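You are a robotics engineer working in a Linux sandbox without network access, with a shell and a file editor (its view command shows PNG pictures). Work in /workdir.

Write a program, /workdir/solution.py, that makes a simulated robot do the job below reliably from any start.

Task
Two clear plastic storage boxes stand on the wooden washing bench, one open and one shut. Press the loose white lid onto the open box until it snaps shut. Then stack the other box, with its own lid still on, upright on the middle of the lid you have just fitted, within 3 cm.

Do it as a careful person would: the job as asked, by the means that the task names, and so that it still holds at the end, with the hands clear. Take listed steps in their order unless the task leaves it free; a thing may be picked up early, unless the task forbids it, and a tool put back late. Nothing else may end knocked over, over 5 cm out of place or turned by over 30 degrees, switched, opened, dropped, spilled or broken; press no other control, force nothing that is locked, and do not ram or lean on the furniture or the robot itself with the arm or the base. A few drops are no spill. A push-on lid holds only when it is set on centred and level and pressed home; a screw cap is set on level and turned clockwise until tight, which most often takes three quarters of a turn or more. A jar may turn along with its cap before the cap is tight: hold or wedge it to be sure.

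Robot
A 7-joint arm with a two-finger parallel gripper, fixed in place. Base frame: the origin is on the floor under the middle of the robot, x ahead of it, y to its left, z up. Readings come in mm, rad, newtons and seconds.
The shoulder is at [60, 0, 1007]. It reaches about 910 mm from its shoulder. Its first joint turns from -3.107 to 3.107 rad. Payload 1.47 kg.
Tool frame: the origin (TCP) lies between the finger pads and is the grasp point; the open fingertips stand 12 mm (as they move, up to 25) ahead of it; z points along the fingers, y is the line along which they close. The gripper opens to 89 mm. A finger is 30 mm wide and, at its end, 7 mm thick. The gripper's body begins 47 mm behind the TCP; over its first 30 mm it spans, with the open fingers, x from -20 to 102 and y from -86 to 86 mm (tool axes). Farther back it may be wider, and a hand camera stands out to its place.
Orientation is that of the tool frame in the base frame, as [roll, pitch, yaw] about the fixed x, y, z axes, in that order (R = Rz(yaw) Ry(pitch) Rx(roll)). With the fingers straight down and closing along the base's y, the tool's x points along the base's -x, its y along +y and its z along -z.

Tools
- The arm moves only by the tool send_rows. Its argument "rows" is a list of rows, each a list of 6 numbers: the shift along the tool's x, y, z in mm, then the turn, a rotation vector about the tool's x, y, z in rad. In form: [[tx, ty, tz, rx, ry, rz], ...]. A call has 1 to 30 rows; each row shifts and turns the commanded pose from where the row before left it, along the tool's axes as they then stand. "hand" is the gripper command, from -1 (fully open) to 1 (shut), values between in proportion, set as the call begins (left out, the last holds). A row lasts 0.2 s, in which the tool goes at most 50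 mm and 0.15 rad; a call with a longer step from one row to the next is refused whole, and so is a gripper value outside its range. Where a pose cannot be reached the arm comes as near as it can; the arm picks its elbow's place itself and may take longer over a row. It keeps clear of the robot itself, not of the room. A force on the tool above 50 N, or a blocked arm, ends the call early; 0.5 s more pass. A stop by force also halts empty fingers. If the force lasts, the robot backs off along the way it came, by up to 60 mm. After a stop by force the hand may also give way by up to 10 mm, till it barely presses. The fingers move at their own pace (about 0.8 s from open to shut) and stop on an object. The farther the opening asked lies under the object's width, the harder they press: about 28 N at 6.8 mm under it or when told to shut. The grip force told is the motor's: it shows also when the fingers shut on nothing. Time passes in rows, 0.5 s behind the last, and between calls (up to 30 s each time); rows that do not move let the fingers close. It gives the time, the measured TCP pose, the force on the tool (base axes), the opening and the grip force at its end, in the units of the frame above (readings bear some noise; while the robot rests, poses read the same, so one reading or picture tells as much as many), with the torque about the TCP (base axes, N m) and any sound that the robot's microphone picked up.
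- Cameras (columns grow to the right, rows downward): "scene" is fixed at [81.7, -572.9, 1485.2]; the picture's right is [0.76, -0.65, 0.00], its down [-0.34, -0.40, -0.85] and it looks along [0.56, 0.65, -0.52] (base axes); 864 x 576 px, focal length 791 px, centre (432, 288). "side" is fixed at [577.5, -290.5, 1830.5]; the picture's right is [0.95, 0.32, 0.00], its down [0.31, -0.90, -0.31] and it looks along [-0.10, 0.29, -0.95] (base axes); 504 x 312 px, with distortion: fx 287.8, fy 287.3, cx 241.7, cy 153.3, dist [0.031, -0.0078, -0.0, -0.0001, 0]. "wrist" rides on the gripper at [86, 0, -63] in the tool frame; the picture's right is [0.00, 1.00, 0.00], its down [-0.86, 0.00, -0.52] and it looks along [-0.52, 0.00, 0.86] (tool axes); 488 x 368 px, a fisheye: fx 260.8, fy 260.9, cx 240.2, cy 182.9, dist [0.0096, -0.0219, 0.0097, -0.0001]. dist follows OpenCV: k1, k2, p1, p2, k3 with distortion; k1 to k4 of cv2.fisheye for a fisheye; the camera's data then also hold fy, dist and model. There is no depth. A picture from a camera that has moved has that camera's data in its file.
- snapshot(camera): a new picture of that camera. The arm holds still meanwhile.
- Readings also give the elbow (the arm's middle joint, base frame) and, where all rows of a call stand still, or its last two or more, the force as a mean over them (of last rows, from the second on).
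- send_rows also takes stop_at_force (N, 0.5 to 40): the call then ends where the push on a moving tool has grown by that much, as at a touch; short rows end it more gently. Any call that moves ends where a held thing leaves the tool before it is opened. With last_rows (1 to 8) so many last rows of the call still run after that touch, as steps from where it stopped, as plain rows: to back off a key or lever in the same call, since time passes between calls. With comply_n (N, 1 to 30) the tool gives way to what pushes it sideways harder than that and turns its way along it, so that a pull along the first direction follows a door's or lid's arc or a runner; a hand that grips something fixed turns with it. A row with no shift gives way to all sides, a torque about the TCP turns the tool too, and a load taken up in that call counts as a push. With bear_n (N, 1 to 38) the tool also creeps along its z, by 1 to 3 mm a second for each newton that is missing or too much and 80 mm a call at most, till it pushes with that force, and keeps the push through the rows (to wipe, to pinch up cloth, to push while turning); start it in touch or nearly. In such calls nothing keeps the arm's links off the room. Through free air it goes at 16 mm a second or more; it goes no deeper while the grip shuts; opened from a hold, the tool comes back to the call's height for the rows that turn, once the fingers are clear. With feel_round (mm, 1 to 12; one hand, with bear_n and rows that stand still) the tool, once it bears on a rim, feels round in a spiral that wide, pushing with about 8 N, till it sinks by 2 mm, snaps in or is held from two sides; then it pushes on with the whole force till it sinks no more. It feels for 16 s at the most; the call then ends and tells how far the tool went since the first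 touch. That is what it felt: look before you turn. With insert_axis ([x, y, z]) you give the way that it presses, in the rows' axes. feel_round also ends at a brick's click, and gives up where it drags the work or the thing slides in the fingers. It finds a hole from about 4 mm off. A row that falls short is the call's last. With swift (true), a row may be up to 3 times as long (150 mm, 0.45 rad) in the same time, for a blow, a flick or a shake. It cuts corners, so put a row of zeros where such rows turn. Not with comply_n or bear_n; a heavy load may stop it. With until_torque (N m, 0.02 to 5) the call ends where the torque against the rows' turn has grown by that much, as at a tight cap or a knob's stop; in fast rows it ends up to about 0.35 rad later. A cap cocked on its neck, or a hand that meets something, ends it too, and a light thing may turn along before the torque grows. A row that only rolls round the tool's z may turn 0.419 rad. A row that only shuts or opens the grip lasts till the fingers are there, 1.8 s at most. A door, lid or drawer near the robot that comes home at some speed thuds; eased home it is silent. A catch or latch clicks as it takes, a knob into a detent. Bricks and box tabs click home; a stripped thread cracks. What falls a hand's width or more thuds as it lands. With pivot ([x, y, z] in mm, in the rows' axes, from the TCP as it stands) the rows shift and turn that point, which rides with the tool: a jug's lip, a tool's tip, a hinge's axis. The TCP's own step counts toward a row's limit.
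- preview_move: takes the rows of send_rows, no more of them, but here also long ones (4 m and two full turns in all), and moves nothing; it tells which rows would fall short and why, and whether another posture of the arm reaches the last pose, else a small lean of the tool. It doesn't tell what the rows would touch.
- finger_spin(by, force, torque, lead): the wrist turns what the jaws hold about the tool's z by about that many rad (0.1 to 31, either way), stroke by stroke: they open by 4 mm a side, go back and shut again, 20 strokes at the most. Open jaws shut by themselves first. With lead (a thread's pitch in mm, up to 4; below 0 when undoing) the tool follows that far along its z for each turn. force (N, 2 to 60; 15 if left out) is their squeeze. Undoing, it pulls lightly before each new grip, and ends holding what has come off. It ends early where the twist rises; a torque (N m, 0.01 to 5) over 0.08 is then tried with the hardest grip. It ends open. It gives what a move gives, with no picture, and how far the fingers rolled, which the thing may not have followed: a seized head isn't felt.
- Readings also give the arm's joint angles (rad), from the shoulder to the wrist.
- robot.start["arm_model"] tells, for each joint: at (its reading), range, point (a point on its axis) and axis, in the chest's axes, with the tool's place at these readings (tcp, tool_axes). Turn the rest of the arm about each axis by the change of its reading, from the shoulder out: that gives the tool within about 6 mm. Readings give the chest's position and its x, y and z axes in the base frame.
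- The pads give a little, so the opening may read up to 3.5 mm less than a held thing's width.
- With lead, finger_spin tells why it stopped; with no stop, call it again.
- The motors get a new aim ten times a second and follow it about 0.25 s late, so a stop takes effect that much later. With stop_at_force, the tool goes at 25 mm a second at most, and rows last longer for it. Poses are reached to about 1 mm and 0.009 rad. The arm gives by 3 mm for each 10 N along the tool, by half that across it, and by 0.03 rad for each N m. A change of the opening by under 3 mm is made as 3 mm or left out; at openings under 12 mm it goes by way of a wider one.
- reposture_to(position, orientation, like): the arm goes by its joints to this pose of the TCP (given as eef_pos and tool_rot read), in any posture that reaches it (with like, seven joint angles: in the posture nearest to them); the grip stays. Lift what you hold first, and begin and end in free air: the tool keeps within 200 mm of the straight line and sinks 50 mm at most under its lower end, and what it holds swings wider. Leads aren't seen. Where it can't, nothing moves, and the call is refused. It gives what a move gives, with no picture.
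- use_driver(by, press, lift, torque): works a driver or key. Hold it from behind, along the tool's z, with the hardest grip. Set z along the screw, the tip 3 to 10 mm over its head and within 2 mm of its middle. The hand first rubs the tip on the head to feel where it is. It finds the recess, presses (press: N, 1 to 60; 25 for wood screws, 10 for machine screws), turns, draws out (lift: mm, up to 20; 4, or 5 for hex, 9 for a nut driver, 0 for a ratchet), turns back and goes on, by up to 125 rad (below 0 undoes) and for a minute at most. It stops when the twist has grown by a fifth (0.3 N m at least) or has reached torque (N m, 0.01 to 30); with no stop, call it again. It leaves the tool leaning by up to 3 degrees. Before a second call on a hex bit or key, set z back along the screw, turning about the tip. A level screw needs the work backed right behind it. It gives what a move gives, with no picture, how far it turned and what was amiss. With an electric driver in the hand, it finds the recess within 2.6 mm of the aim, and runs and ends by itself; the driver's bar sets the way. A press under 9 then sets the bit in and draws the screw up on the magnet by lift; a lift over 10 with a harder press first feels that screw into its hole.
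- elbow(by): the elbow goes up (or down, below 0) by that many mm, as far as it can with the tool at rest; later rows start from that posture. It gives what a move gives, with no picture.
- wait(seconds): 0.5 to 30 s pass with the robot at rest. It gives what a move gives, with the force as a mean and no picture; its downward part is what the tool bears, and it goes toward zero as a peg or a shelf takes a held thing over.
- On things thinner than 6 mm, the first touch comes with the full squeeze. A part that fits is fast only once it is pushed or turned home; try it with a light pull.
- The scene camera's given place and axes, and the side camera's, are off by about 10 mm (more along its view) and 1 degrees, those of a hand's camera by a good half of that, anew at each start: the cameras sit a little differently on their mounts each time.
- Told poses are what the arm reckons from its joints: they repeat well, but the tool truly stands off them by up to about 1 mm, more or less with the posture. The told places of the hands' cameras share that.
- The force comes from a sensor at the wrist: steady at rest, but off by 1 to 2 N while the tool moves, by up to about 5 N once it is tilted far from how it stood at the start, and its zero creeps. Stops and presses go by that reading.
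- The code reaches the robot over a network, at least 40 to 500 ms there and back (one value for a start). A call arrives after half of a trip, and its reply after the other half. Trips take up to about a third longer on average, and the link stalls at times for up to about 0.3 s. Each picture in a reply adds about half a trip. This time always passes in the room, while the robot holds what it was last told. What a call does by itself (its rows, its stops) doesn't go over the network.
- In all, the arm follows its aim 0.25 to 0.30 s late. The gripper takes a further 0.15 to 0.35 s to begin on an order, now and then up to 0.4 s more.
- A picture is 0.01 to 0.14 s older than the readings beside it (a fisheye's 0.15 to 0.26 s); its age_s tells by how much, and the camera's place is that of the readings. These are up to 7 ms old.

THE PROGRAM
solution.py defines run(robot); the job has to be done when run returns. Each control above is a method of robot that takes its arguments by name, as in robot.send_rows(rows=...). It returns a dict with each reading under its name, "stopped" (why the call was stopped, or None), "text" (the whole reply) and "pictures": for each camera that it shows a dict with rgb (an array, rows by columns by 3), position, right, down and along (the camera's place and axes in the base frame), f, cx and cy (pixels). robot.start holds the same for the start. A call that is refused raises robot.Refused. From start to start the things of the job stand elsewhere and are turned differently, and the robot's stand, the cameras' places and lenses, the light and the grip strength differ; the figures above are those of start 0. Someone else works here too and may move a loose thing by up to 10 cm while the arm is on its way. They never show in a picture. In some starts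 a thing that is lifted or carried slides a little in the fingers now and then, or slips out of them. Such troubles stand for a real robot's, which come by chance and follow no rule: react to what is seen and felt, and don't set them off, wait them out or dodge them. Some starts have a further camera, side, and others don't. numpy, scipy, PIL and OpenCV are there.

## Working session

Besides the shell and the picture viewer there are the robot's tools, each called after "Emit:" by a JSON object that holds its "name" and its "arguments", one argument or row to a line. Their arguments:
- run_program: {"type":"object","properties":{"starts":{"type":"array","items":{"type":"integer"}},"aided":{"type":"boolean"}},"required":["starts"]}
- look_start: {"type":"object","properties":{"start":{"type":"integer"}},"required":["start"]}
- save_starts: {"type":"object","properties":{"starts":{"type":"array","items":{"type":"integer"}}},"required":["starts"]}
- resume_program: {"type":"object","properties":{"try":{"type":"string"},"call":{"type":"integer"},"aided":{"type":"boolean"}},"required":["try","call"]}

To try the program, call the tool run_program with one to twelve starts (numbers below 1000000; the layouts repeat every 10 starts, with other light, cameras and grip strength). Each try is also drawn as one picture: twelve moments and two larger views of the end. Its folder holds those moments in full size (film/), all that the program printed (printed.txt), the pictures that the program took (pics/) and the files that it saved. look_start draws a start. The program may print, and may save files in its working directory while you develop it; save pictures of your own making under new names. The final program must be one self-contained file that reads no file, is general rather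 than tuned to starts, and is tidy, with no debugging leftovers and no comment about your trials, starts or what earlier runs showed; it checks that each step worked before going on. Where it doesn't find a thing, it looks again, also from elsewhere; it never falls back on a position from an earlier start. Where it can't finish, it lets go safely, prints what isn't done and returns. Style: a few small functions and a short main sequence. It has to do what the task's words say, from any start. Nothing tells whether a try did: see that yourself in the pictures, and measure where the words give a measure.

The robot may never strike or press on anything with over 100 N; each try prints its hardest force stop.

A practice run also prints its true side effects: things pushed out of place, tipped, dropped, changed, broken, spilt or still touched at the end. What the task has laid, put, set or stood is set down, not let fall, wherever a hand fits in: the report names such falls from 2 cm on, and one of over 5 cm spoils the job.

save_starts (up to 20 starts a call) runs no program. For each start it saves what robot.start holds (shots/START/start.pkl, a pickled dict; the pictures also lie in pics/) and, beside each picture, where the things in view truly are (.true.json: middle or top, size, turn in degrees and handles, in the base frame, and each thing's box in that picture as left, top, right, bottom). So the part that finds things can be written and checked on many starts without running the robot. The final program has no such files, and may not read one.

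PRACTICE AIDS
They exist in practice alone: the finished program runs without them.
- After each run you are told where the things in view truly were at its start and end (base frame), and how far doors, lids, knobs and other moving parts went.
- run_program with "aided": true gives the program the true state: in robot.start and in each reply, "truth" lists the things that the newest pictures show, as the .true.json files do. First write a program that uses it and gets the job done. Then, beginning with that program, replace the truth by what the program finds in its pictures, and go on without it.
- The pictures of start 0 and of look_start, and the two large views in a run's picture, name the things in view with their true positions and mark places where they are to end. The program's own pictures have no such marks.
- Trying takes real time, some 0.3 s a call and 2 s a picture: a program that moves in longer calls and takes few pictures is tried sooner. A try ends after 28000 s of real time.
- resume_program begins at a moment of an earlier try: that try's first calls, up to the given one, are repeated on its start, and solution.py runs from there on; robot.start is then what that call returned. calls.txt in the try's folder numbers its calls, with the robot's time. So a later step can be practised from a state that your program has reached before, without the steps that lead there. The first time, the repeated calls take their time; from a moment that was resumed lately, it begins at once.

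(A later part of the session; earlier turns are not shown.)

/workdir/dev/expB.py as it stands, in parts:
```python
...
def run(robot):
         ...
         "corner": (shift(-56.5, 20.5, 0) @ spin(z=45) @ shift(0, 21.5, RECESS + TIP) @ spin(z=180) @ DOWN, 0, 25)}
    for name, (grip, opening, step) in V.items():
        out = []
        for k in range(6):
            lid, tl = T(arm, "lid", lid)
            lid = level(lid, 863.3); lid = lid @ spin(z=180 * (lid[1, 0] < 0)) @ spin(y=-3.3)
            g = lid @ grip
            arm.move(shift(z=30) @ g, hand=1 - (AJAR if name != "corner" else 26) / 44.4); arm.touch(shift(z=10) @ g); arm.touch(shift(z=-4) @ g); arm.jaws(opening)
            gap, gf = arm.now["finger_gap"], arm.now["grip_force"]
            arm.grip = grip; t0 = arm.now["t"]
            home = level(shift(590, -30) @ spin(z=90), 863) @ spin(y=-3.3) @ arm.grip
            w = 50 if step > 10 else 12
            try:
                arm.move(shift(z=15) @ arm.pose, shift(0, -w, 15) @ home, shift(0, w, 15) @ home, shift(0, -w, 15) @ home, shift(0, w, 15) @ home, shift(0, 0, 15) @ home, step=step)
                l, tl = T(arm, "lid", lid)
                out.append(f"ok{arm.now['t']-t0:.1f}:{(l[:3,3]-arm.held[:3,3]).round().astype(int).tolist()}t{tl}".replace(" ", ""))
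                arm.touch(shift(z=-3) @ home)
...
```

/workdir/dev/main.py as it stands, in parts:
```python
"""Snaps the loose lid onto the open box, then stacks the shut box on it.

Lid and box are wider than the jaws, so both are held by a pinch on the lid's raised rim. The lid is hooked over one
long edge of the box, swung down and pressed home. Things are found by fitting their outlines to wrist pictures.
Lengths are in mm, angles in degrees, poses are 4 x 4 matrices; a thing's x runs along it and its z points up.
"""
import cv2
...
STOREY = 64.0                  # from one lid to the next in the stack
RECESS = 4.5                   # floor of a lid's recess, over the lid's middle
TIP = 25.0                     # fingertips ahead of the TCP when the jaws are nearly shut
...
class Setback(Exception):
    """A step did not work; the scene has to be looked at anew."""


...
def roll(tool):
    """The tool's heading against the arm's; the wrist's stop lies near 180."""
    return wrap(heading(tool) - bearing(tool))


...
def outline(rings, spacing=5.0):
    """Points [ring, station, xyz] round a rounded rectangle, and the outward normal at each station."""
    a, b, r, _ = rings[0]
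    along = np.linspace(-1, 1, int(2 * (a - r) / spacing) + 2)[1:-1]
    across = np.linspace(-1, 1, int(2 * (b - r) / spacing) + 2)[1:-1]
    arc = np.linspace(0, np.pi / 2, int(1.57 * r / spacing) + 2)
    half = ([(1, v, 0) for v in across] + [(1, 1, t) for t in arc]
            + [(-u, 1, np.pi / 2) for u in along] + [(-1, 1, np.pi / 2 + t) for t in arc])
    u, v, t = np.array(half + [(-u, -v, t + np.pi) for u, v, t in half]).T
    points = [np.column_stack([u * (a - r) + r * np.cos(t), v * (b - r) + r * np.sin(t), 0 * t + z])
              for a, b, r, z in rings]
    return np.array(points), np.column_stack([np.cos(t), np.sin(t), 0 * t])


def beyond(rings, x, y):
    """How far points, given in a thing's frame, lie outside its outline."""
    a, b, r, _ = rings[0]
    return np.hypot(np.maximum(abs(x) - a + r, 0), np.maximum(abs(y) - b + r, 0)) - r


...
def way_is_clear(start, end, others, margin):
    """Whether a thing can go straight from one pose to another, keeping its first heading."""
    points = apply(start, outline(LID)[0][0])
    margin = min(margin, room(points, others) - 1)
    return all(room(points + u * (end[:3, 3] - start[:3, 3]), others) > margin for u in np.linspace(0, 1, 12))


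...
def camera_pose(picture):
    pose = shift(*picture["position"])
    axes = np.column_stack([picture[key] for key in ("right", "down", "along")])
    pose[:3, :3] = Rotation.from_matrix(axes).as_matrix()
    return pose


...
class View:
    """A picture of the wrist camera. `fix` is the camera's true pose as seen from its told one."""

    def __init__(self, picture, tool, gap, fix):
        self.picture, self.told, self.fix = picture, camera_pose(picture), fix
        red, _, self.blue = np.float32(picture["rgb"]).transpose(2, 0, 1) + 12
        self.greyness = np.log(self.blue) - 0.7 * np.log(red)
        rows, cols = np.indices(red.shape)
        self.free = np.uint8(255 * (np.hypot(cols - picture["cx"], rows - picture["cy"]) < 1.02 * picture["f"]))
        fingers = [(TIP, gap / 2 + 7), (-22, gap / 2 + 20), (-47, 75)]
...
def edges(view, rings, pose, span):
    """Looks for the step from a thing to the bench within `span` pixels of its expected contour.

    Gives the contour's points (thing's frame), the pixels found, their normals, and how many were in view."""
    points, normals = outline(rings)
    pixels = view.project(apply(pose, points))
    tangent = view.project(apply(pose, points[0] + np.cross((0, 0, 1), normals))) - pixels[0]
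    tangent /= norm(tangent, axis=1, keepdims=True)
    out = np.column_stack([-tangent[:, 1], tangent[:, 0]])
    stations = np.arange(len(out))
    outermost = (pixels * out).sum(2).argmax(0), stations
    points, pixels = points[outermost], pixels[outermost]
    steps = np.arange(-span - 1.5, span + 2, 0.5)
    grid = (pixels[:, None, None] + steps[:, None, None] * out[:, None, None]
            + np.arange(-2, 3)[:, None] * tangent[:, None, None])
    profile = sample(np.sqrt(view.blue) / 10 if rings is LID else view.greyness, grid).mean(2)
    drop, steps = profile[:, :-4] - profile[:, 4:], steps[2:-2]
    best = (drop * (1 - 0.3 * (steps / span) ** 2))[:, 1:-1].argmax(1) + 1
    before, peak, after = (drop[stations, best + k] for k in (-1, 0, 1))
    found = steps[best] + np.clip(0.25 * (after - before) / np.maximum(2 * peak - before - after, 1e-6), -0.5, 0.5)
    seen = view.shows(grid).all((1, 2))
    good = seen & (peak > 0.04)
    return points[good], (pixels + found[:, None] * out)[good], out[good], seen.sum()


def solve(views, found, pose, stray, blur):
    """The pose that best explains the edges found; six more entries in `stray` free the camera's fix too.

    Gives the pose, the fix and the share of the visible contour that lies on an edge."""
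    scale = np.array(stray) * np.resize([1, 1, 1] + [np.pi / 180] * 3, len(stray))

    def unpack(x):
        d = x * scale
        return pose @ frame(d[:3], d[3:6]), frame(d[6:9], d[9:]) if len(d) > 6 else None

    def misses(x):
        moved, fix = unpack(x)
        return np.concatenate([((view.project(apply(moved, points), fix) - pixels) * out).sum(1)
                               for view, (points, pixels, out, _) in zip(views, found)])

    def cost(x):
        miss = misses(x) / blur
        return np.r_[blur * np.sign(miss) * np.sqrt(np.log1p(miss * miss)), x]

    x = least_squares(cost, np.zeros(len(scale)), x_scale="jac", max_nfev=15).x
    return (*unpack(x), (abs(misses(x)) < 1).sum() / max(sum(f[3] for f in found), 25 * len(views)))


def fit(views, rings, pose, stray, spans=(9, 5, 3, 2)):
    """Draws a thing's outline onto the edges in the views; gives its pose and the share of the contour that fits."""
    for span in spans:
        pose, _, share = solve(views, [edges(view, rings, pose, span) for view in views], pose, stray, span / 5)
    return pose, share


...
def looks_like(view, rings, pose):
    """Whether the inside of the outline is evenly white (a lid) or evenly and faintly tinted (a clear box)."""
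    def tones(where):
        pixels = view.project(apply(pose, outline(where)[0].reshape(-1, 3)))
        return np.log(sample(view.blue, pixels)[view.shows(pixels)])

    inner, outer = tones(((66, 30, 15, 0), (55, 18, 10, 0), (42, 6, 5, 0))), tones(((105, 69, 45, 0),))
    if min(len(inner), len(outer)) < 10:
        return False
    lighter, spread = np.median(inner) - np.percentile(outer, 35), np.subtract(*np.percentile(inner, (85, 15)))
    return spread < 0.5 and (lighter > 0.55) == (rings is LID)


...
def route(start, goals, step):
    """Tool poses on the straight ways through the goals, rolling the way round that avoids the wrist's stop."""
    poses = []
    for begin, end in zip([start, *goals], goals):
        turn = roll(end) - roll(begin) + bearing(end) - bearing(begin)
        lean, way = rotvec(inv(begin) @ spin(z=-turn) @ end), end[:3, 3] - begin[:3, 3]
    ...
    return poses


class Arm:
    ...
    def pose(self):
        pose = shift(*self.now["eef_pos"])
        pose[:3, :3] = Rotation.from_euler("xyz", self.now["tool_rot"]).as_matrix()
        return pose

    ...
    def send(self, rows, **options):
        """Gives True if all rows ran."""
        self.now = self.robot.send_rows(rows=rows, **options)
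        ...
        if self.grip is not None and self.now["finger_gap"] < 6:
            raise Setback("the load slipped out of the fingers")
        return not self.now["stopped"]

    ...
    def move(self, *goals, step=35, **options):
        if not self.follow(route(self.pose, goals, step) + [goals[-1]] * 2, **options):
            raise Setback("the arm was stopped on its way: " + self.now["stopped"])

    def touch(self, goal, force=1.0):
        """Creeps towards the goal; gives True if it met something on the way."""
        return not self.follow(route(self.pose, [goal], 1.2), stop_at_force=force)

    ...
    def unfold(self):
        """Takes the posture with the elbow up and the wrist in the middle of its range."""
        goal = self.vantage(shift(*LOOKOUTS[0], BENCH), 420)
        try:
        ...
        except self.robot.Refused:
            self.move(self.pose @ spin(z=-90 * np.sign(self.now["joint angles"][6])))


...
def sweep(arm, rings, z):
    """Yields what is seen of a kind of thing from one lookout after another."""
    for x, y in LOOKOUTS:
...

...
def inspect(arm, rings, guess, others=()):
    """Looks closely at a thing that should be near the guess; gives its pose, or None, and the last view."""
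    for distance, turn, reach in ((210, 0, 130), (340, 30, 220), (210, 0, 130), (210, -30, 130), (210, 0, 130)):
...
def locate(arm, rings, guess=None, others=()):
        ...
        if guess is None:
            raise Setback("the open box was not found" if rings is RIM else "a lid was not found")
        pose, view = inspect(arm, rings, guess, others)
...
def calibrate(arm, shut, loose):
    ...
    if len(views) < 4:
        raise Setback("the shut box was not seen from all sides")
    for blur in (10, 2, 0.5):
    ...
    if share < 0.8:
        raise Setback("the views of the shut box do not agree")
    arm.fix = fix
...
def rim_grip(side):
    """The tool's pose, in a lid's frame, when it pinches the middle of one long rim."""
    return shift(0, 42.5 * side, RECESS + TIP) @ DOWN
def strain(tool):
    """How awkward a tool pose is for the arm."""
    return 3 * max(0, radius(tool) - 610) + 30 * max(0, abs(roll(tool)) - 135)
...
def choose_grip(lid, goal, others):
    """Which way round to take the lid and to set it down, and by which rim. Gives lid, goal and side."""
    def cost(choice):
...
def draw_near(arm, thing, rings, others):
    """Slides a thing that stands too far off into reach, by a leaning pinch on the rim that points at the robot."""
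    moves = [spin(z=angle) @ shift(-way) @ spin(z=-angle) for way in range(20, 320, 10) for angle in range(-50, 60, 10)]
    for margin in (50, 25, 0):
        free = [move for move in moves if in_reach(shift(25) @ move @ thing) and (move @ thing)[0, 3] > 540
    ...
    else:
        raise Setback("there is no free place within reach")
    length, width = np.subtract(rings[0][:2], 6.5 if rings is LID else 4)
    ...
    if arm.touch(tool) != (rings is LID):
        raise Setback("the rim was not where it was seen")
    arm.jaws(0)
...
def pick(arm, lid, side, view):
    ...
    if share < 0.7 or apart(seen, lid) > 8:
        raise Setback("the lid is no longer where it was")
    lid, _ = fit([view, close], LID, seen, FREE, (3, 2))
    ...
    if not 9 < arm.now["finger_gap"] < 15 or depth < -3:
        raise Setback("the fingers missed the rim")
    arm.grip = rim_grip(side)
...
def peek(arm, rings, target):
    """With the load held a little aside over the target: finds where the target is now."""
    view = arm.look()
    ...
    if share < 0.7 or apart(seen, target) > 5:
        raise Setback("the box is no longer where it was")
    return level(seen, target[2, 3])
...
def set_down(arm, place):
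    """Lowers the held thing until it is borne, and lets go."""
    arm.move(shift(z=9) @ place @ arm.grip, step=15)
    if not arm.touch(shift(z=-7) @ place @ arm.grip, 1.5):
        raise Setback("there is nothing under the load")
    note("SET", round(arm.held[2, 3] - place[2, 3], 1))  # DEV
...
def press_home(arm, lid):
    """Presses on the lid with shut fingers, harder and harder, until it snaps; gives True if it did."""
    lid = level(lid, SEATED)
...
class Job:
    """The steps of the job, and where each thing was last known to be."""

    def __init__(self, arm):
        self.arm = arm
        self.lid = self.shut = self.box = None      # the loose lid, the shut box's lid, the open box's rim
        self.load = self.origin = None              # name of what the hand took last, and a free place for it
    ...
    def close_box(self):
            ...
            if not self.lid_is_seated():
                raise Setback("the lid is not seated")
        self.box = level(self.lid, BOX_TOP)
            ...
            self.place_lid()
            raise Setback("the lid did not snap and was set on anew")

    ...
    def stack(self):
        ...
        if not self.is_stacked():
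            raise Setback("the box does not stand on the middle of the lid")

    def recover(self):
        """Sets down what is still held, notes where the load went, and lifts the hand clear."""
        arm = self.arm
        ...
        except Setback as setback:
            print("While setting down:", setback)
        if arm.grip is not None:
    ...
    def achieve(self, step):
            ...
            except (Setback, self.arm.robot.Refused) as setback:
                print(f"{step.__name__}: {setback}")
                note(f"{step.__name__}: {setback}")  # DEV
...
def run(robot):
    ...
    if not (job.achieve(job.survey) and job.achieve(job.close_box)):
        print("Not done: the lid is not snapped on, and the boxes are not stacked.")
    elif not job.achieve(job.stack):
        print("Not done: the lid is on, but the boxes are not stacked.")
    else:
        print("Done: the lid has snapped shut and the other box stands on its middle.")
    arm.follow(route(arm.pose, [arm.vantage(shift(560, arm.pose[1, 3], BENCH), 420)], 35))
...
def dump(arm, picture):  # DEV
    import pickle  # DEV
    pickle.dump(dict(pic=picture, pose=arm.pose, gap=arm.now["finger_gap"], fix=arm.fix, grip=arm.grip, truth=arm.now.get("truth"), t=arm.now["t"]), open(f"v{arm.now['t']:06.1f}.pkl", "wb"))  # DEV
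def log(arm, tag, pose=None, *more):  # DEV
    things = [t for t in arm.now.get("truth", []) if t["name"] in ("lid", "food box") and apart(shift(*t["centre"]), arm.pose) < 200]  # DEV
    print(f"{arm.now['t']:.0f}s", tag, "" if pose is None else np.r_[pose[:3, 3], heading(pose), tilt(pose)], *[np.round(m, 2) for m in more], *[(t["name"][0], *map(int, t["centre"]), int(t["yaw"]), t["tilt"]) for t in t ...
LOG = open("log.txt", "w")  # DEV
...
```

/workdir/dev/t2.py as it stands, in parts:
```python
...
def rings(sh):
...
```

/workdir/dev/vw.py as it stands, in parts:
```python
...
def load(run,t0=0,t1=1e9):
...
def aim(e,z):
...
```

```bash
cd /workdir && cat > solution.py <<'EOF'
"""Snaps the loose lid onto the open box, then stacks the shut box on it.

Lid and box are wider than the jaws, so both are held by a pinch on the lid's raised rim. The lid is hooked over one
long edge of the box, swung down and pressed home. Things are found by fitting their outlines to wrist pictures.
Lengths are in mm, angles in degrees, poses are 4 x 4 matrices; a thing's x runs along it and its z points up.
"""
import cv2
import numpy as np
from numpy.linalg import inv, norm
from scipy.optimize import least_squares
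from scipy.spatial.transform import Rotation

BENCH = 850.0                  # height of the bench top
BOX_TOP = BENCH + 61.0         # rim of a box on the bench
SHUT = BENCH + 59.4            # middle of a lid that is snapped onto such a box
SEATED = SHUT + 1.3            # middle of a lid that sits on the box but is not yet pressed home
LOOSE = BENCH + 13.0           # middle of a lid on the bench
STOREY = 66.0                  # from one lid to the next in the stack
RECESS = 4.5                   # floor of a lid's recess, over the lid's middle
TIP = 25.0                     # fingertips ahead of the TCP when the jaws are nearly shut
AJAR = 32.0                    # opening of the jaws round a rim
CELL = 3.0                     # grid on which pictures are searched
SHOULDER = np.array([60.0, 0.0, 1007.0])
WRIST = np.array([0.0, 0.0, -277.0])       # in the tool's frame
REACH = 722.0                  # from the shoulder to the wrist, at the most
TRIES = 25

# Outlines: rings of (half length, half width, corner radius, height). A box's frame lies in the plane of its rim.
LID = ((85.0, 49.0, 28.5, -8.5), (85.0, 49.0, 28.5, 5.5), (82.5, 46.5, 26.0, 8.5))
RIM = ((81.0, 45.0, 26.0, -2.7), (81.0, 45.0, 26.0, -4.7))

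# How far a fit may stray from its first guess: three shifts, three turns.
FREE = (30, 30, 30, 15, 15, 15)
UPRIGHT = (30, 30, 1, 0.01, 0.01, 15)
FLAT = (30, 30, 0.01, 0.01, 0.01, 15)
MOUNT = (7, 7, 12, 0.8, 0.8, 0.8)

# Places on the bench at which the camera looks when it searches, row by row.
LOOKOUTS = (((560, -280), (560, 0), (560, 280)), ((740, -280), (740, 0), (740, 280)),
            ((520, -140), (520, 140), (580, 450), (580, -450)))


class Setback(Exception):
    """A step did not work; the scene has to be looked at anew."""


# ------------------------------------------------------------------ poses

def frame(place=(0, 0, 0), turn=(0, 0, 0)):
    pose = np.eye(4)
    pose[:3, :3], pose[:3, 3] = Rotation.from_rotvec(turn).as_matrix(), place
    return pose


def shift(x=0.0, y=0.0, z=0.0):
    return frame((x, y, z))


def spin(x=0.0, y=0.0, z=0.0):
    return frame(turn=np.radians((x, y, z)))


DOWN = spin(x=180)


def rotvec(pose):
    return Rotation.from_matrix(pose[:3, :3]).as_rotvec()


def apply(pose, points):
    return points @ pose[:3, :3].T + pose[:3, 3]


def direction(vector):
    return np.degrees(np.arctan2(vector[1], vector[0]))


def heading(pose):
    return direction(pose[:3, 0])


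def bearing(pose):
    return direction(pose[:3, 3] - SHOULDER)


def roll(tool):
    """The tool's heading against the arm's; the wrist's stop lies near 180."""
    return (heading(tool) - bearing(tool) + 180) % 360 - 180


def stretch(tool):
    return norm(apply(tool, WRIST) - SHOULDER)


def tilt(pose):
    return np.degrees(np.arccos(min(1.0, pose[2, 2])))


def apart(a, b):
    return norm(a[:2, 3] - b[:2, 3])


def level(pose, z):
    return shift(*pose[:2, 3], z) @ spin(z=heading(pose))


def outline(rings, spacing=5.0):
    """Points [ring, station, xyz] round a rounded rectangle, and the outward normal at each station."""
    a, b, r, _ = rings[0]
    along = np.linspace(-1, 1, int(2 * (a - r) / spacing) + 2)[1:-1]
    across = np.linspace(-1, 1, int(2 * (b - r) / spacing) + 2)[1:-1]
    arc = np.linspace(0, np.pi / 2, int(1.57 * r / spacing) + 2)
    half = ([(1, v, 0) for v in across] + [(1, 1, t) for t in arc]
            + [(-u, 1, np.pi / 2) for u in along] + [(-1, 1, np.pi / 2 + t) for t in arc])
    u, v, t = np.array(half + [(-u, -v, t + np.pi) for u, v, t in half]).T
    points = [np.column_stack([u * (a - r) + r * np.cos(t), v * (b - r) + r * np.sin(t), 0 * t + z])
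              for a, b, r, z in rings]
    return np.array(points), np.column_stack([np.cos(t), np.sin(t), 0 * t])


def beyond(rings, x, y):
    """How far points, given in a thing's frame, lie outside its outline."""
    a, b, r, _ = rings[0]
    return np.hypot(np.maximum(abs(x) - a + r, 0), np.maximum(abs(y) - b + r, 0)) - r


def room(thing, others):
    """The least gap, seen from above, between a lid or box and any of the others."""
    points = apply(thing, outline(LID)[0][0])
    return min((beyond(LID, *apply(inv(level(other, 0)), points).T[:2]).min() for other in others), default=np.inf)


def way_is_clear(start, end, others, margin):
    """Whether a thing can go straight from one pose to another, keeping its first heading."""
    margin = min(margin, room(start, others) - 1)
    return all(room(shift(*u * (end - start)[:3, 3]) @ start, others) > margin for u in np.linspace(0, 1, 12))


# ------------------------------------------------------------------ seeing

def camera_pose(picture):
    pose = shift(*picture["position"])
    axes = np.column_stack([picture[key] for key in ("right", "down", "along")])
    pose[:3, :3] = Rotation.from_matrix(axes).as_matrix()
    return pose


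def sample(image, pixels):
    flat = pixels.reshape(len(pixels), -1, 2).astype(np.float32)
    return cv2.remap(image, flat, None, cv2.INTER_LINEAR).reshape(pixels.shape[:-1])


class View:
    """A picture of the wrist camera. `fix` is the camera's true pose as seen from its told one."""

    def __init__(self, picture, tool, gap, fix):
        self.picture, self.told, self.fix = picture, camera_pose(picture), fix
        red, _, self.blue = np.float32(picture["rgb"]).transpose(2, 0, 1) + 12
        self.greyness = np.log(self.blue) - 0.7 * np.log(red)
        rows, cols = np.indices(red.shape)
        self.free = np.uint8(255 * (np.hypot(cols - picture["cx"], rows - picture["cy"]) < 1.02 * picture["f"]))
        fingers = [(TIP, gap / 2 + 7), (-22, gap / 2 + 20), (-47, 75)]
        for part in (fingers[:2], fingers[1:]):
            corners = np.array([(x, side * y, z) for z, y in part for x in (-16, 16) for side in (-1, 1)])
            self.hide(apply(tool, corners), 20 if np.allclose(fix, np.eye(4)) else 5)

    def project(self, points, fix=None):
        pic = self.picture
        p = apply(inv(self.told @ (self.fix if fix is None else fix)), points)
        off = np.hypot(p[..., 0], p[..., 1]) + 1e-9
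        angle = np.arctan2(off, p[..., 2])
        bent = angle * (1 + sum(k * np.minimum(angle, 1.3) ** (2 * i + 2) for i, k in enumerate(pic["dist"])))
        return p[..., :2] * (bent / off)[..., None] * (pic["f"], pic["fy"]) + (pic["cx"], pic["cy"])

    def hide(self, points, margin):
        hull = cv2.convexHull(np.int32(self.project(points).reshape(-1, 2)))
        cv2.fillConvexPoly(self.free, hull, 0)
        cv2.polylines(self.free, [hull], True, 0, 2 * margin)

    def shows(self, pixels):
        return sample(self.free, pixels) == 255

    def grid(self, around, reach):
        """The points of a level grid round a place, and their pixels."""
        x, y = np.meshgrid(*[np.arange(-reach - 100, reach + 100, CELL)] * 2)
        points = around[:3, 3] + np.dstack([x, y, 0 * x])
        return points, self.project(points)


def edges(view, rings, pose, span):
    """Looks for the step from a thing to the bench within `span` pixels of its expected contour.

    Gives the contour's points (thing's frame), the pixels found, their normals, and how many were in view."""
    points, normals = outline(rings)
    pixels = view.project(apply(pose, points))
    tangent = view.project(apply(pose, points[0] + np.cross((0, 0, 1), normals))) - pixels[0]
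    tangent /= norm(tangent, axis=1, keepdims=True)
    out = np.column_stack([-tangent[:, 1], tangent[:, 0]])
    stations = np.arange(len(out))
    outermost = (pixels * out).sum(2).argmax(0), stations
    points, pixels = points[outermost], pixels[outermost]
    steps = np.arange(-span - 1.5, span + 2, 0.5)
    grid = (pixels[:, None, None] + steps[:, None, None] * out[:, None, None]
            + np.arange(-2, 3)[:, None] * tangent[:, None, None])
    profile = sample(np.sqrt(view.blue) / 10 if rings is LID else view.greyness, grid).mean(2)
    drop, steps = profile[:, :-4] - profile[:, 4:], steps[2:-2]
    best = (drop * (1 - 0.3 * (steps / span) ** 2))[:, 1:-1].argmax(1) + 1
    before, peak, after = (drop[stations, best + k] for k in (-1, 0, 1))
    found = steps[best] + np.clip(0.25 * (after - before) / np.maximum(2 * peak - before - after, 1e-6), -0.5, 0.5)
    seen = view.shows(grid).all((1, 2))
    good = seen & (peak > 0.04)
    return points[good], (pixels + found[:, None] * out)[good], out[good], seen.sum()


def solve(views, found, pose, stray, blur):
    """The pose that best explains the edges found; six more entries in `stray` free the camera's fix too.

    Gives the pose, the fix and the share of the visible contour that lies on an edge."""
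    scale = np.array(stray) * np.resize([1, 1, 1] + [np.pi / 180] * 3, len(stray))

    def unpack(x):
        d = x * scale
        return pose @ frame(d[:3], d[3:6]), frame(d[6:9], d[9:]) if len(d) > 6 else None

    def misses(x):
        moved, fix = unpack(x)
        return np.concatenate([((view.project(apply(moved, points), fix) - pixels) * out).sum(1)
                               for view, (points, pixels, out, _) in zip(views, found)])

    def cost(x):
        miss = misses(x) / blur
        return np.r_[blur * np.sign(miss) * np.sqrt(np.log1p(miss * miss)), x]

    x = least_squares(cost, np.zeros(len(scale)), x_scale="jac", max_nfev=15).x
    return (*unpack(x), (abs(misses(x)) < 1).sum() / max(sum(f[3] for f in found), 25 * len(views)))


def fit(views, rings, pose, stray, spans=(9, 5, 3, 2)):
    """Draws a thing's outline onto the edges in the views; gives its pose and the share of the contour that fits."""
    for span in spans:
        pose, _, share = solve(views, [edges(view, rings, pose, span) for view in views], pose, stray, span / 5)
    return pose, share


def outline_guesses(view, rings, around, reach):
    """Yields level poses, at the height of `around`, in which the outline meets many edges."""
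    points, pixels = view.grid(around, reach)
    free = cv2.erode(np.float32(view.shows(pixels)), np.ones((3, 3)))
    slope = np.gradient(cv2.GaussianBlur(sample(view.greyness, pixels), (0, 0), 1.2))
    slope = slope * free / np.maximum(np.hypot(*slope), 0.04)
    u, v = np.meshgrid(*[np.arange(-32, 33) * CELL] * 2)
    yaws, scores = np.arange(0, 180, 5), []
    for c, s in zip(np.cos(np.radians(yaws)), np.sin(np.radians(yaws))):
        inside = np.gradient(np.float32(1 / (1 + np.exp(beyond(rings, c * u + s * v, c * v - s * u) / 1.5))))
        weight = np.hypot(*inside)
        match = sum(cv2.filter2D(image, -1, kernel) for image, kernel in zip(slope, inside))
        scores.append(match / np.maximum(cv2.filter2D(free, -1, weight), 0.75 * weight.sum()))
    score, best = np.max(scores, 0), np.argmax(scores, 0)
    score[norm(points - around[:3, 3], axis=2) > reach] = 0
    for _ in range(8):
        at = np.unravel_index(score.argmax(), score.shape)
        if score[at] > 0.3:
            yield shift(*points[at]) @ spin(z=yaws[best[at]])
        score[norm(points - points[at], axis=2) < 40] = 0


def patch_guesses(view, around, reach):
    """Yields poses in which a lid, level or leaning, would have the size and shape of a bright patch."""
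    points, pixels = view.grid(around, reach)
    tone, eye = sample(view.blue, pixels), (view.told @ view.fix)[:3, 3]
    for threshold in np.geomspace(230, 60, 10):
        mask = cv2.morphologyEx(np.uint8(tone > threshold), cv2.MORPH_OPEN, np.ones((5, 5), np.uint8))
        for contour in cv2.findContours(mask, cv2.RETR_EXTERNAL, cv2.CHAIN_APPROX_SIMPLE)[0]:
            (col, row), sides, angle = cv2.minAreaRect(contour)
            length, width = CELL * max(sides) / (2 * LID[0][0]), CELL * min(sides) / (2 * LID[0][1])
            if min(length, width) < 0.4 or cv2.contourArea(contour) < 0.7 * np.prod(sides):
                continue
            middle = eye + (points[int(row), int(col)] - eye) / max(length, width)
            lean = np.degrees(np.arccos(min(length / width, width / length)))
            if -30 < middle[2] - BENCH < 190 and apart(shift(*middle), around) < reach:
                for sign in (1, -1):
                    yield (shift(*middle) @ spin(z=angle + 90 * (sides[0] < sides[1]))
                           @ (spin(x=sign * lean) if width < length else spin(y=sign * lean)))


def looks_like(view, rings, pose):
    """Whether the inside of the outline is evenly white (a lid) or evenly and faintly tinted (a clear box)."""
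    def tones(where):
        pixels = view.project(apply(pose, outline(where)[0].reshape(-1, 3)))
        return np.log(sample(view.blue, pixels)[view.shows(pixels)])

    inner, outer = tones(((66, 30, 15, 0), (55, 18, 10, 0), (42, 6, 5, 0))), tones(((105, 69, 45, 0),))
    if min(len(inner), len(outer)) < 10:
        return False
    lighter, spread = np.median(inner) - np.percentile(outer, 35), np.subtract(*np.percentile(inner, (85, 15)))
    return spread < 0.5 and (lighter > 0.55) == (rings is LID)


def confirm(view, rings, guess):
    """Fits a guess; gives the pose and the share of the contour that fits, which is 0 if it is something else."""
    if rings is RIM:
        pose, share = fit([view], RIM, guess, UPRIGHT, (8, 5, 3, 2))
    elif looks_like(view, LID, guess):
        pose, share = fit([view], LID, guess, FREE, (20, 14, 9, 5, 3, 2))
    else:
        return guess, 0
    in_view = view.shows(view.project(apply(pose, outline(rings)[0][0]))).mean()
    return pose, share * (in_view > 0.6 and -10 < pose[2, 3] - BENCH < 170 and looks_like(view, rings, pose))


def detect(view, rings, around, reach):
    """All lids, or all open boxes, that the view shows within `reach` of a place; the nearest first."""
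    guesses = list(outline_guesses(view, rings, around, reach))
    if rings is LID:
        guesses = [around, *patch_guesses(view, around, reach), *guesses]
    fits, found = [], []
    for guess in guesses:
        if not any(share > 0.93 and apart(guess, pose) < 60 for pose, share in fits):
            fits.append(confirm(view, rings, guess))
    for pose, share in sorted(fits, key=lambda entry: -entry[1]):
        if share > 0.75 and all(apart(pose, other) > 50 for other in found):
            found.append(pose)
    return sorted(found, key=lambda pose: apart(pose, around))


# ------------------------------------------------------------------ moving

def route(start, goals, step):
    """Tool poses on the straight ways through the goals, rolling the way round that avoids the wrist's stop."""
    poses = []
    for begin, end in zip([start, *goals], goals):
        turn = roll(end) - roll(begin) + bearing(end) - bearing(begin)
        lean, way = rotvec(inv(begin) @ spin(z=-turn) @ end), end[:3, 3] - begin[:3, 3]
        count = int(max(norm(way) / step, (abs(np.radians(turn)) + norm(lean)) / 0.12)) + 1
        for u in np.arange(1, count + 1) / count:
            poses.append(spin(z=u * turn) @ begin @ frame(turn=u * lean))
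            poses[-1][:3, 3] = begin[:3, 3] + u * way
    return poses


class Arm:
    def __init__(self, robot):
        self.robot, self.now, self.sounds = robot, robot.start, ""
        self.mount = inv(self.pose) @ camera_pose(robot.start["pictures"]["wrist"])
        self.fix = np.eye(4)
        self.grip = None         # the tool's pose in the frame of the lid that it holds

    @property
    def pose(self):
        pose = shift(*self.now["eef_pos"])
        pose[:3, :3] = Rotation.from_euler("xyz", self.now["tool_rot"]).as_matrix()
        return pose

    @property
    def held(self):
        return self.pose @ inv(self.grip)

    def send(self, rows, **options):
        """Gives True if all rows ran."""
        self.now = self.robot.send_rows(rows=rows, **options)
        self.sounds += str(self.now.get("heard", ""))
        if self.grip is not None and self.now["finger_gap"] < 6:
            raise Setback("the load slipped out of the fingers")
        return not self.now["stopped"]

    def follow(self, poses, **options):
        steps = [inv(a) @ b for a, b in zip([self.pose] + poses, poses)]
        rows = [np.r_[step[:3, 3], rotvec(step)].tolist() for step in steps]
        return all(self.send(rows[k:k + 30], **options) for k in range(0, len(rows), 30))

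    def move(self, *goals, step=35, slack=6, **options):
        if not self.follow(route(self.pose, goals, step) + [goals[-1]] * 2, **options):
            raise Setback("the arm was stopped on its way: " + self.now["stopped"])
        if norm((self.pose - goals[-1])[:3, 3]) > slack:
            raise Setback("the arm fell short of its goal")

    def touch(self, goal, force=1.0):
        """Creeps towards the goal; gives True if it met something on the way."""
        return not self.follow(route(self.pose, [goal], 1.2), stop_at_force=force)

    def travel(self, goal, **options):
        """Goes to the goal with the empty hand clear above the boxes."""
        rise = max(0, min(goal[2, 3], BENCH + 140) - self.pose[2, 3])
        self.move(shift(z=rise) @ self.pose, goal, **options)

    def jaws(self, opening):
        self.grip = None
        self.send([[0] * 6], hand=1 - opening / 44.4)

    def look(self):
        picture = self.robot.snapshot(camera="wrist")["pictures"]["wrist"]
        dump(self, picture)  # DEV
        return View(picture, self.pose, self.now["finger_gap"], self.fix)

    def vantage(self, target, distance, turn=0, lean=26):
        """The tool pose from which the camera sees the target clear of the fingers, leaning as far as it needs."""
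        spot = apply(self.mount @ self.fix, distance * np.array([0, -0.174, 0.985]))
        tools = [shift(*target[:3, 3]) @ spin(z=bearing(target)) @ spin(y=-angle) @ spin(z=turn) @ DOWN @ shift(*-spot)
                 for angle in range(lean, 60, 3)]
        return next((tool for tool in tools if stretch(tool) < REACH - 10), tools[-1])

    def look_at(self, target, distance, turn=0, lean=26):
        self.travel(self.vantage(target, distance, turn, lean), slack=np.inf, hand=1)
        return self.look()

    def unfold(self):
        """Takes the posture with the elbow up and the wrist in the middle of its range."""
        goal = self.vantage(shift(*LOOKOUTS[0][0], BENCH), 420)
        try:
            self.now = self.robot.reposture_to(
                position=goal[:3, 3].tolist(), like=[np.radians(bearing(goal)), 0, 0, 1.7, 0, 1.2, 0],
                orientation=Rotation.from_matrix(goal[:3, :3]).as_euler("xyz").tolist())
        except self.robot.Refused:
            self.move(self.pose @ spin(z=-90 * np.sign(self.now["joint angles"][6])))


# ------------------------------------------------------------------ finding

def sweep(arm, rings):
    """Yields what is seen of a kind of thing from one lookout after another."""
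    for row in LOOKOUTS:
        places = [shift(x, y, BOX_TOP if rings is RIM else BENCH + 40) for x, y in row]
        for place in sorted(places, key=lambda place: abs(bearing(place) - bearing(arm.pose))):
            yield from detect(arm.look_at(place, 380), rings, place, 330)


def inspect(arm, rings, guess, wanted):
    """Looks closely at a thing that should be near the guess; gives its pose, or None, and the last view."""
    misses = 0
    for distance, turn in ((210, 0), (330, 30), (210, 0), (260, -40), (210, 0), (260, 50)):
        view = arm.look_at(guess, distance, turn)
        found = next(filter(wanted, detect(view, rings, guess, 0.65 * distance)), None)
        if found is None:
            misses += 1
        elif distance < 300 and norm((found - guess)[:3, 3]) < 45:
            return found, view
        else:
            guess, misses = found, 0
        if misses == 2:
            break
    return None, view


def locate(arm, rings, guess, wanted):
    """Finds a lid or open box whose pose is `wanted`: near the guess, if there is one, or anywhere on the bench."""
    pose, view = (None, None) if guess is None else inspect(arm, rings, guess, wanted)
    sightings = filter(wanted, sweep(arm, rings))
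    while pose is None:
        guess = next(sightings, None)
        if guess is None:
            raise Setback("the open box was not found" if rings is RIM else "a lid was not found")
        pose, view = inspect(arm, rings, guess, wanted)
    return pose, view


def other_than(*things):
    return lambda pose: all(norm((pose - thing)[:3, 3]) > 40 for thing in things)


def calibrate(arm):
    """Finds the shut box and, from four views of its lid, the wrist camera's true pose; gives that lid's pose."""
    shut, _ = locate(arm, LID, None, lambda pose: pose[2, 3] > (LOOSE + SHUT) / 2)
    views, found = [], []
    for distance, turn, lean in ((300, 0, 21), (190, -70, 18), (190, 0, 42), (190, 70, 18)):
        view = arm.look_at(shut, distance, turn, lean)
        for pose in detect(view, LID, shut, 50)[:1]:
            views.append(view)
            found.append(edges(view, LID, pose @ spin(z=180 * (pose[:3, 0] @ shut[:3, 0] < 0)), 2))
    if len(views) < 4:
        raise Setback("the shut box was not seen from all sides")
    for blur in (10, 2, 0.5):
        shut, fix, share = solve(views, found, level(shut, SHUT), FLAT + MOUNT, blur)
    note("CAL", fix[:3, 3], np.degrees(rotvec(fix)), round(share, 2))  # DEV
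    if share < 0.85:
        raise Setback("the views of the shut box do not agree")
    arm.fix = fix
    return shut


# ------------------------------------------------------------------ handling

def rim_grip(side):
    """The tool's pose, in a lid's frame, when it pinches the middle of one long rim."""
    return shift(0, 42.5 * side, RECESS + TIP) @ DOWN


def strain(tool):
    """How awkward a tool pose is for the arm."""
    return 10 * max(0, stretch(tool) - REACH + 30) + 30 * max(0, abs(roll(tool)) - 135)


def can_take(lid):
    return min(stretch(lid @ shift(z=45) @ rim_grip(side)) for side in (-1, 1)) < REACH


def can_stack_on(thing, spare=0):
    return stretch(level(thing, SHUT + STOREY + 12) @ rim_grip(0)) < REACH - spare


def choose_grip(lid, goal, others):
    """Which way round to take the lid and to set it down, and by which rim. Gives lid, goal and side."""
    def cost(choice):
        lid, goal, side = choice
        take, put = lid @ rim_grip(side), goal @ rim_grip(side)
        cramped = take[2, 3] < BOX_TOP + TIP and room(lid @ shift(y=25 * side), others) < min(5, room(lid, others))
        return (strain(take @ shift(z=-45)) + strain(put) + 0.5 * stretch(put) - 4 * take[2, 3] + 300 * cramped
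                + 0.6 * abs(roll(put) - roll(take)))

    return min(((lid @ spin(z=a), goal @ spin(z=b), side) for a in (0, 180) for b in (0, 180) for side in (-1, 1)),
               key=cost)


def draw_near(arm, thing, rings, others):
    """Slides a thing that stands too far off into reach, by a leaning pinch on the rim that points at the robot.

    Gives the thing's new pose."""
    moves = [spin(z=angle) @ shift(-way) @ spin(z=-angle) for way in range(20, 320, 10) for angle in range(-50, 60, 10)]
    moves = [move for move in moves if can_stack_on(move @ thing, 20) and (move @ thing)[0, 3] > 540]
    move = next((move for margin in (50, 25, 0) for move in moves
                 if way_is_clear(thing, move @ thing, others, margin)), None)
    if move is None:
        raise Setback("there is no free place within reach")
    length, width = np.subtract(rings[0][:2], 6.5 if rings is LID else 4)
    walls = [thing @ spin(z=turn) @ shift(y=side * (length if turn % 180 else width))
             for turn in (0, 90, 180, 270) for side in (-1, 1)]
    wall = min((wall for wall in walls if abs(roll(wall)) < 55), key=stretch)
    tool = wall @ shift(z=RECESS + 4 if rings is LID else -12) @ DOWN @ spin(y=25) @ shift(z=-TIP)
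    arm.travel(shift(z=50) @ tool, hand=1 - AJAR / 44.4)
    seen, share = fit([arm.look()], rings, thing, FREE if rings is LID else UPRIGHT)
    log(arm, "draw", seen, share, move[:2, 3])  # DEV
    if share < 0.6 or apart(seen, thing) > 6:
        raise Setback("it is no longer where it was")
    if arm.touch(shift(z=-3) @ tool) != (rings is LID):
        raise Setback("the rim was not where it was seen")
    arm.jaws(0)
    note("DRAW", arm.now["finger_gap"], (arm.pose - tool)[:3, 3])  # DEV
    if arm.now["finger_gap"] > 3:
        arm.move(move @ shift(z=1) @ arm.pose, step=12)
        thing = move @ thing
    let_go(arm)
    return thing


def pick(arm, lid, side, view):
    """Pinches a lid's rim after a last look from right above it."""
    arm.travel(lid @ shift(z=45) @ rim_grip(side), hand=1 - AJAR / 44.4)
    close = arm.look()
    seen, share = fit([close], LID, lid, FREE)
    if share < 0.65 or apart(seen, lid) > 8:
        raise Setback("the lid is no longer where it was")
    lid, _ = fit([view, close], LID, seen, FREE, (3, 2))
    log(arm, "pick", lid, share)  # DEV
    grip = lid @ rim_grip(side)
    arm.move(grip @ shift(z=-10), step=5, stop_at_force=6)
    arm.touch(grip @ shift(z=4))
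    depth = (inv(grip) @ arm.pose)[2, 3]
    arm.jaws(0)
    note("GRIP", round(depth, 1), arm.now["finger_gap"], arm.now["grip_force"])  # DEV
    if not 9 < arm.now["finger_gap"] < 15 or depth < -3:
        raise Setback("the fingers missed the rim")
    arm.grip = shift(x=(inv(lid) @ arm.pose)[0, 3]) @ rim_grip(side)


def carry(arm, goal, others):
    """Takes the load to a pose: low while the way is free, then up, end first across, and only then round."""
    start = shift(z=15) @ arm.held
    distance, height = apart(start, goal), max(goal[2, 3], start[2, 3] - 5)
    way = [start, level(start, height)]
    if distance > 100:
        ahead = (goal - start)[:2, 3] / distance
        stage = min((shift(*goal[:2, 3] - min(205, distance) * ahead) @ spin(z=direction(ahead) + turn)
                     for turn in (0, 180)), key=lambda pose: abs(roll(pose @ arm.grip) - roll(arm.pose)))
        if distance > 230 and way_is_clear(start, stage, others, 40):
            way[1:] = [level(stage, start[2, 3])]
        way += [level(stage, height)] * 2 + [shift(*goal[:2, 3], height) @ spin(z=heading(stage))]
    arm.move(*[pose @ arm.grip for pose in way + [goal]], step=25)


def peek(arm, rings, target):
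    """With the load held a little aside over the target: finds where the target is now."""
    view = arm.look()
    view.hide(apply(arm.held, outline(LID)[0]), 4)
    for spans in ((7, 5, 3, 2), (20, 14, 9, 5, 3, 2)):
        seen, share = fit([view], rings, target, (6, 6, 0.5, 0.01, 0.01, 2), spans)
        log(arm, "peek", seen, share, (inv(target) @ seen)[:2, 3], heading(inv(target) @ seen))  # DEV
        if share > 0.75 and apart(seen, target) < 20:
            return level(seen, target[2, 3])
    raise Setback("the box is no longer where it was")


def let_go(arm):
    arm.jaws(AJAR - 6)
    arm.move(arm.pose @ shift(z=-35), step=15, slack=np.inf)


def set_down(arm, place):
    """Lowers the held thing until it is borne, and lets go."""
    arm.move(shift(z=10) @ place @ arm.grip, step=15)
    if not arm.touch(shift(z=-8) @ place @ arm.grip, 1.5):
        raise Setback("there is nothing under the load")
    note("SET", round(arm.held[2, 3] - place[2, 3], 1))  # DEV
    let_go(arm)


def hook_on(arm, box, side):
    """Lowers the lid's gripped edge outside the rim, pushes it home against the box and swings the lid level."""
    def hinged(angle, push, lift):
        edge = box @ shift(0, side * (45 - push), lift)
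        return edge @ spin(x=-side * angle) @ shift(0, -side * 45.5, -0.3) @ arm.grip

    arm.move(hinged(14, -15, 22), step=20)
    lower = [hinged(14, -15, lift) for lift in (16, 10, 6, 3, 3)]
    slide = [hinged(14, push, 3) for push in np.linspace(-13, 3, 9)]
    swing = [hinged(14 * (1 - u), 3 + 2.5 * u, 3 - 1.5 * u) for u in np.linspace(0.1, 1, 10)]
    arm.follow(lower + slide + swing)
    log(arm, "hooked")  # DEV
    let_go(arm)


def press_home(arm, lid):
    """Presses on the lid with shut fingers, harder and harder, until it snaps; gives True if it did."""
    arm.sounds = ""
    for along in (0, 45, -45):
        tool = level(lid, SEATED + RECESS + TIP) @ shift(along) @ spin(z=bearing(lid) - heading(lid)) @ DOWN
        arm.travel(shift(z=22) @ tool, hand=1)
        if not arm.touch(shift(z=-5) @ tool, 1.5):
            raise Setback("the lid is no longer where it was")
        note("PRESS", round(arm.pose[2, 3] - tool[2, 3], 1), end=" ")  # DEV
        seated = arm.pose[2, 3] < tool[2, 3] + 2
        for force in (15, 24, 31, 38, 38):
            if seated and "snap" not in arm.sounds:
                arm.send([[0] * 6] * 8, bear_n=force)
                note(force, end=" ")  # DEV
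        note(arm.sounds)  # DEV
        arm.move(shift(z=35) @ arm.pose, step=10)
        if "snap" in arm.sounds or not seated:
            break
    return "snap" in arm.sounds


# ------------------------------------------------------------------ the job

class Job:
    """The steps of the job, and where each thing was last known to be."""

    def __init__(self, arm):
        self.arm = arm
        self.at = {"lid": None, "shut": None, "box": None}     # the loose lid, the shut box's lid, the open box's rim
        self.load = None                                       # name of what the hand took last
        self.free_place = {}                                   # where each load last stood clear of the rest

    def find(self, name, *beside):
        """Looks for the named thing anew, not mistaking the things named `beside` for it; gives the last view."""
        wanted = other_than(*[self.at[other] for other in beside])
        self.at[name], view = locate(self.arm, RIM if name == "box" else LID, self.at[name], wanted)
        log(self.arm, "found " + name, self.at[name])  # DEV
        return view

    def bring_near(self, name, others):
        self.at[name] = draw_near(self.arm, self.at[name], RIM if name == "box" else LID, others)
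        raise Setback("something stood out of reach and was drawn nearer")

    def fetch(self, name, view, goal, others):
        """Takes the named thing; gives the goal, turned to suit the grip, and the side that is gripped."""
        if not can_take(self.at[name]):
            self.bring_near(name, others)
        lid, goal, side = choose_grip(self.at[name], goal, others)
        if room(lid, others) > 30 or name not in self.free_place:
            self.free_place[name] = lid
        pick(self.arm, lid, side, view)
        self.load = name
        return goal, side

    def survey(self):
        self.at["shut"] = calibrate(self.arm)

    def lid_is_seated(self):
        return tilt(self.at["lid"]) < 5 and abs(self.at["lid"][2, 3] - SEATED) < 3.5

    def place_lid(self, view):
        arm, at = self.arm, self.at
        if at["lid"][2, 3] < LOOSE + 12 or at["box"] is None:
            self.find("box", "lid", "shut")
            if not can_stack_on(at["box"], 5):
                self.bring_near("box", [at["lid"], at["shut"]])
        box, side = self.fetch("lid", view, level(at["box"], BOX_TOP), [at["box"], at["shut"]])
        carry(arm, box @ shift(0, -22 * side, 30), [at["shut"]])
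        at["box"] = peek(arm, RIM, box)
        hook_on(arm, at["box"], side)
        at["lid"] = level(at["box"], SEATED)

    def close_box(self):
        view = self.find("lid", "shut")
        if not self.lid_is_seated():
            self.place_lid(view)
            view = self.find("lid", "shut")
            if not self.lid_is_seated():
                raise Setback("the lid is not seated")
        if not press_home(self.arm, self.at["lid"]):
            self.place_lid(view)
            raise Setback("the lid did not snap and was set on anew")

    def is_stacked(self):
        top, lower = self.at["shut"], self.at["lid"]
        return apart(top, lower) < 12 and tilt(top) < 7 and abs(top[2, 3] - SHUT - STOREY) < 8

    def stack(self):
        arm, at = self.arm, self.at
        if room(at["shut"], [at["lid"]]) > 15:
            self.find("lid", "shut")
            if not can_stack_on(at["lid"], -10):
                self.bring_near("lid", [at["shut"]])
        view = self.find("shut", "lid")
        if self.is_stacked():
            return
        lower, side = self.fetch("shut", view, level(at["lid"], SHUT), [at["lid"]])
        carry(arm, lower @ shift(0, -26 * side, STOREY + 12), [])
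        at["lid"] = peek(arm, LID, lower)
        set_down(arm, shift(z=STOREY) @ at["lid"] @ spin(z=10))
        at["shut"] = shift(z=STOREY) @ at["lid"]
        self.find("shut", "lid")
        if not self.is_stacked():
            raise Setback("the box does not stand on the middle of the lid")

    def recover(self):
        """Sets down what is still held, notes where the load went, and lifts the hand clear."""
        arm = self.arm
        try:
            if arm.grip is not None and arm.now["finger_gap"] >= 6:
                place = min((self.free_place[self.load] @ spin(z=turn) for turn in (0, 180)),
                            key=lambda pose: abs(roll(pose @ arm.grip) - roll(arm.pose)))
                carry(arm, level(place, max(arm.held[2, 3], place[2, 3] + 20)), [])
                set_down(arm, place)
                self.at[self.load] = place
        except Setback as setback:
            print("While setting down:", setback)
        if arm.grip is not None:
            self.at[self.load] = shift(z=-20) @ arm.held
        arm.jaws(AJAR)
        arm.follow(route(arm.pose, [shift(z=40) @ arm.pose], 20))

    def achieve(self, step):
        for _ in range(TRIES):
            try:
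                step()
                return True
            except (Setback, self.arm.robot.Refused) as setback:
                print(f"{step.__name__}: {setback}")
                log(self.arm, f"*** {step.__name__}: {setback}")  # DEV
                self.recover()
        return False


def run(robot):
    arm = Arm(robot)
    job = Job(arm)
    arm.unfold()
    if not (job.achieve(job.survey) and job.achieve(job.close_box)):
        print("Not done: the lid is not snapped on, and the boxes are not stacked.")
    elif not job.achieve(job.stack):
        print("Not done: the lid is on, but the boxes are not stacked.")
    else:
        print("Done: the lid has snapped shut and the other box stands on its middle.")
    arm.follow(route(arm.pose, [arm.vantage(shift(560, arm.pose[1, 3], BENCH), 420)], 35))
np.set_printoptions(precision=1, suppress=True, linewidth=200)  # DEV
def dump(arm, picture):  # DEV
    import pickle  # DEV
    pickle.dump(dict(pic=picture, pose=arm.pose, gap=arm.now["finger_gap"], fix=arm.fix, grip=arm.grip, truth=arm.now.get("truth"), t=arm.now["t"]), open(f"v{arm.now['t']:06.1f}.pkl", "wb"))  # DEV
def log(arm, tag, pose=None, *more):  # DEV
    things = [t for t in arm.now.get("truth", []) if t["name"] in ("lid", "food box") and apart(shift(*t["centre"]), arm.pose) < 220]  # DEV
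    print(f"{arm.now['t']:.0f}s", tag, "" if pose is None else np.r_[pose[:3, 3], heading(pose), tilt(pose)], *[np.round(m, 2) for m in more], *[f"{t['name'][0]}({t['centre'][0]:.0f},{t['centre'][1]:.0f},{t['centre'][2]:.0f} y{t['yaw']:.0f} t{t['tilt']})" for t in things], file=LOG, flush=True)  # DEV
LOG = open("log.txt", "w")  # DEV
def note(*a, **k): print(*a, **k, file=LOG, flush=True)  # DEV
EOF
cat > dev/t9.py <<'EOF'
exec(open('/workdir/dev/vw.py').read())
import time
from multiprocessing import Pool
cv2.setNumThreads(1)
def job(a):
    run,k=a; e=E[run][k]; v=e['view']; out=[]
    if e['grip'] is not None or e['gap']>10 or not e['truth']: return ''
    A=aim(e,890); d=norm(camera_pose(e['pic'])[:3,3]-A[:3,3]); reach=330 if d>330 else .65*d
    t0=time.time()
    L=detect(v,LID,A,reach)
    T=[t for t in e['truth'] if t['name']=='lid']
    for t in T:
        c=shift(*t['centre'])
        if apart(c,A)<reach-20 and not any(norm((P-c)[:3,3])<(25 if d>260 or np.allclose(e['fix'],np.eye(4)) else 6) for P in L): out.append(f"miss{t['centre']}t{t['tilt']}")
    for P in L:
        if apart(P,A)<reach-20 and not any(apart(P,shift(*t['centre']))<30 for t in T): out.append(f"extra{P[:3,3]}t{tilt(P):.0f}")
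    return f"{run} {e['t']:.0f} d{d:.0f} {time.time()-t0:.1f}s {' '.join(out)}" if out else 'ok'
E={r:load(r,0,float(sys.argv[1])) for r in sys.argv[2:]}
with Pool(os.cpu_count()) as p: R=p.map(job,[(r,k) for r in E for k in range(len(E[r]))])
print(*[r for r in R if r not in('','ok')],sep='\n'); print(R.count('ok'),'ok')
EOF
nproc; time OMP_NUM_THREADS=1 OPENBLAS_NUM_THREADS=1 python3 dev/t9.py 260 012_start1 012_start2 012_start4 012_start5
```

```text
2
012_start1 126 d298 0.3s miss[630.0, 156.0, 909.0]t0
012_start2 176 d375 0.4s miss[607.0, 315.0, 893.0]t50
012_start4 6 d380 0.8s miss[506.0, -270.0, 909.0]t0
012_start4 16 d379 0.6s extra[514.5 338.4 869.3]t2
012_start4 53 d379 0.9s miss[506.0, -270.0, 909.0]t0
012_start4 60 d380 0.5s extra[815.9  76.8 957. ]t48
012_start4 114 d384 0.6s extra[524.6 337.  866.4]t2
012_start5 121 d287 0.4s miss[563.0, 320.0, 909.0]t0
131 ok
real	0m28.589s
user	0m53.089s
sys	0m1.337s
```

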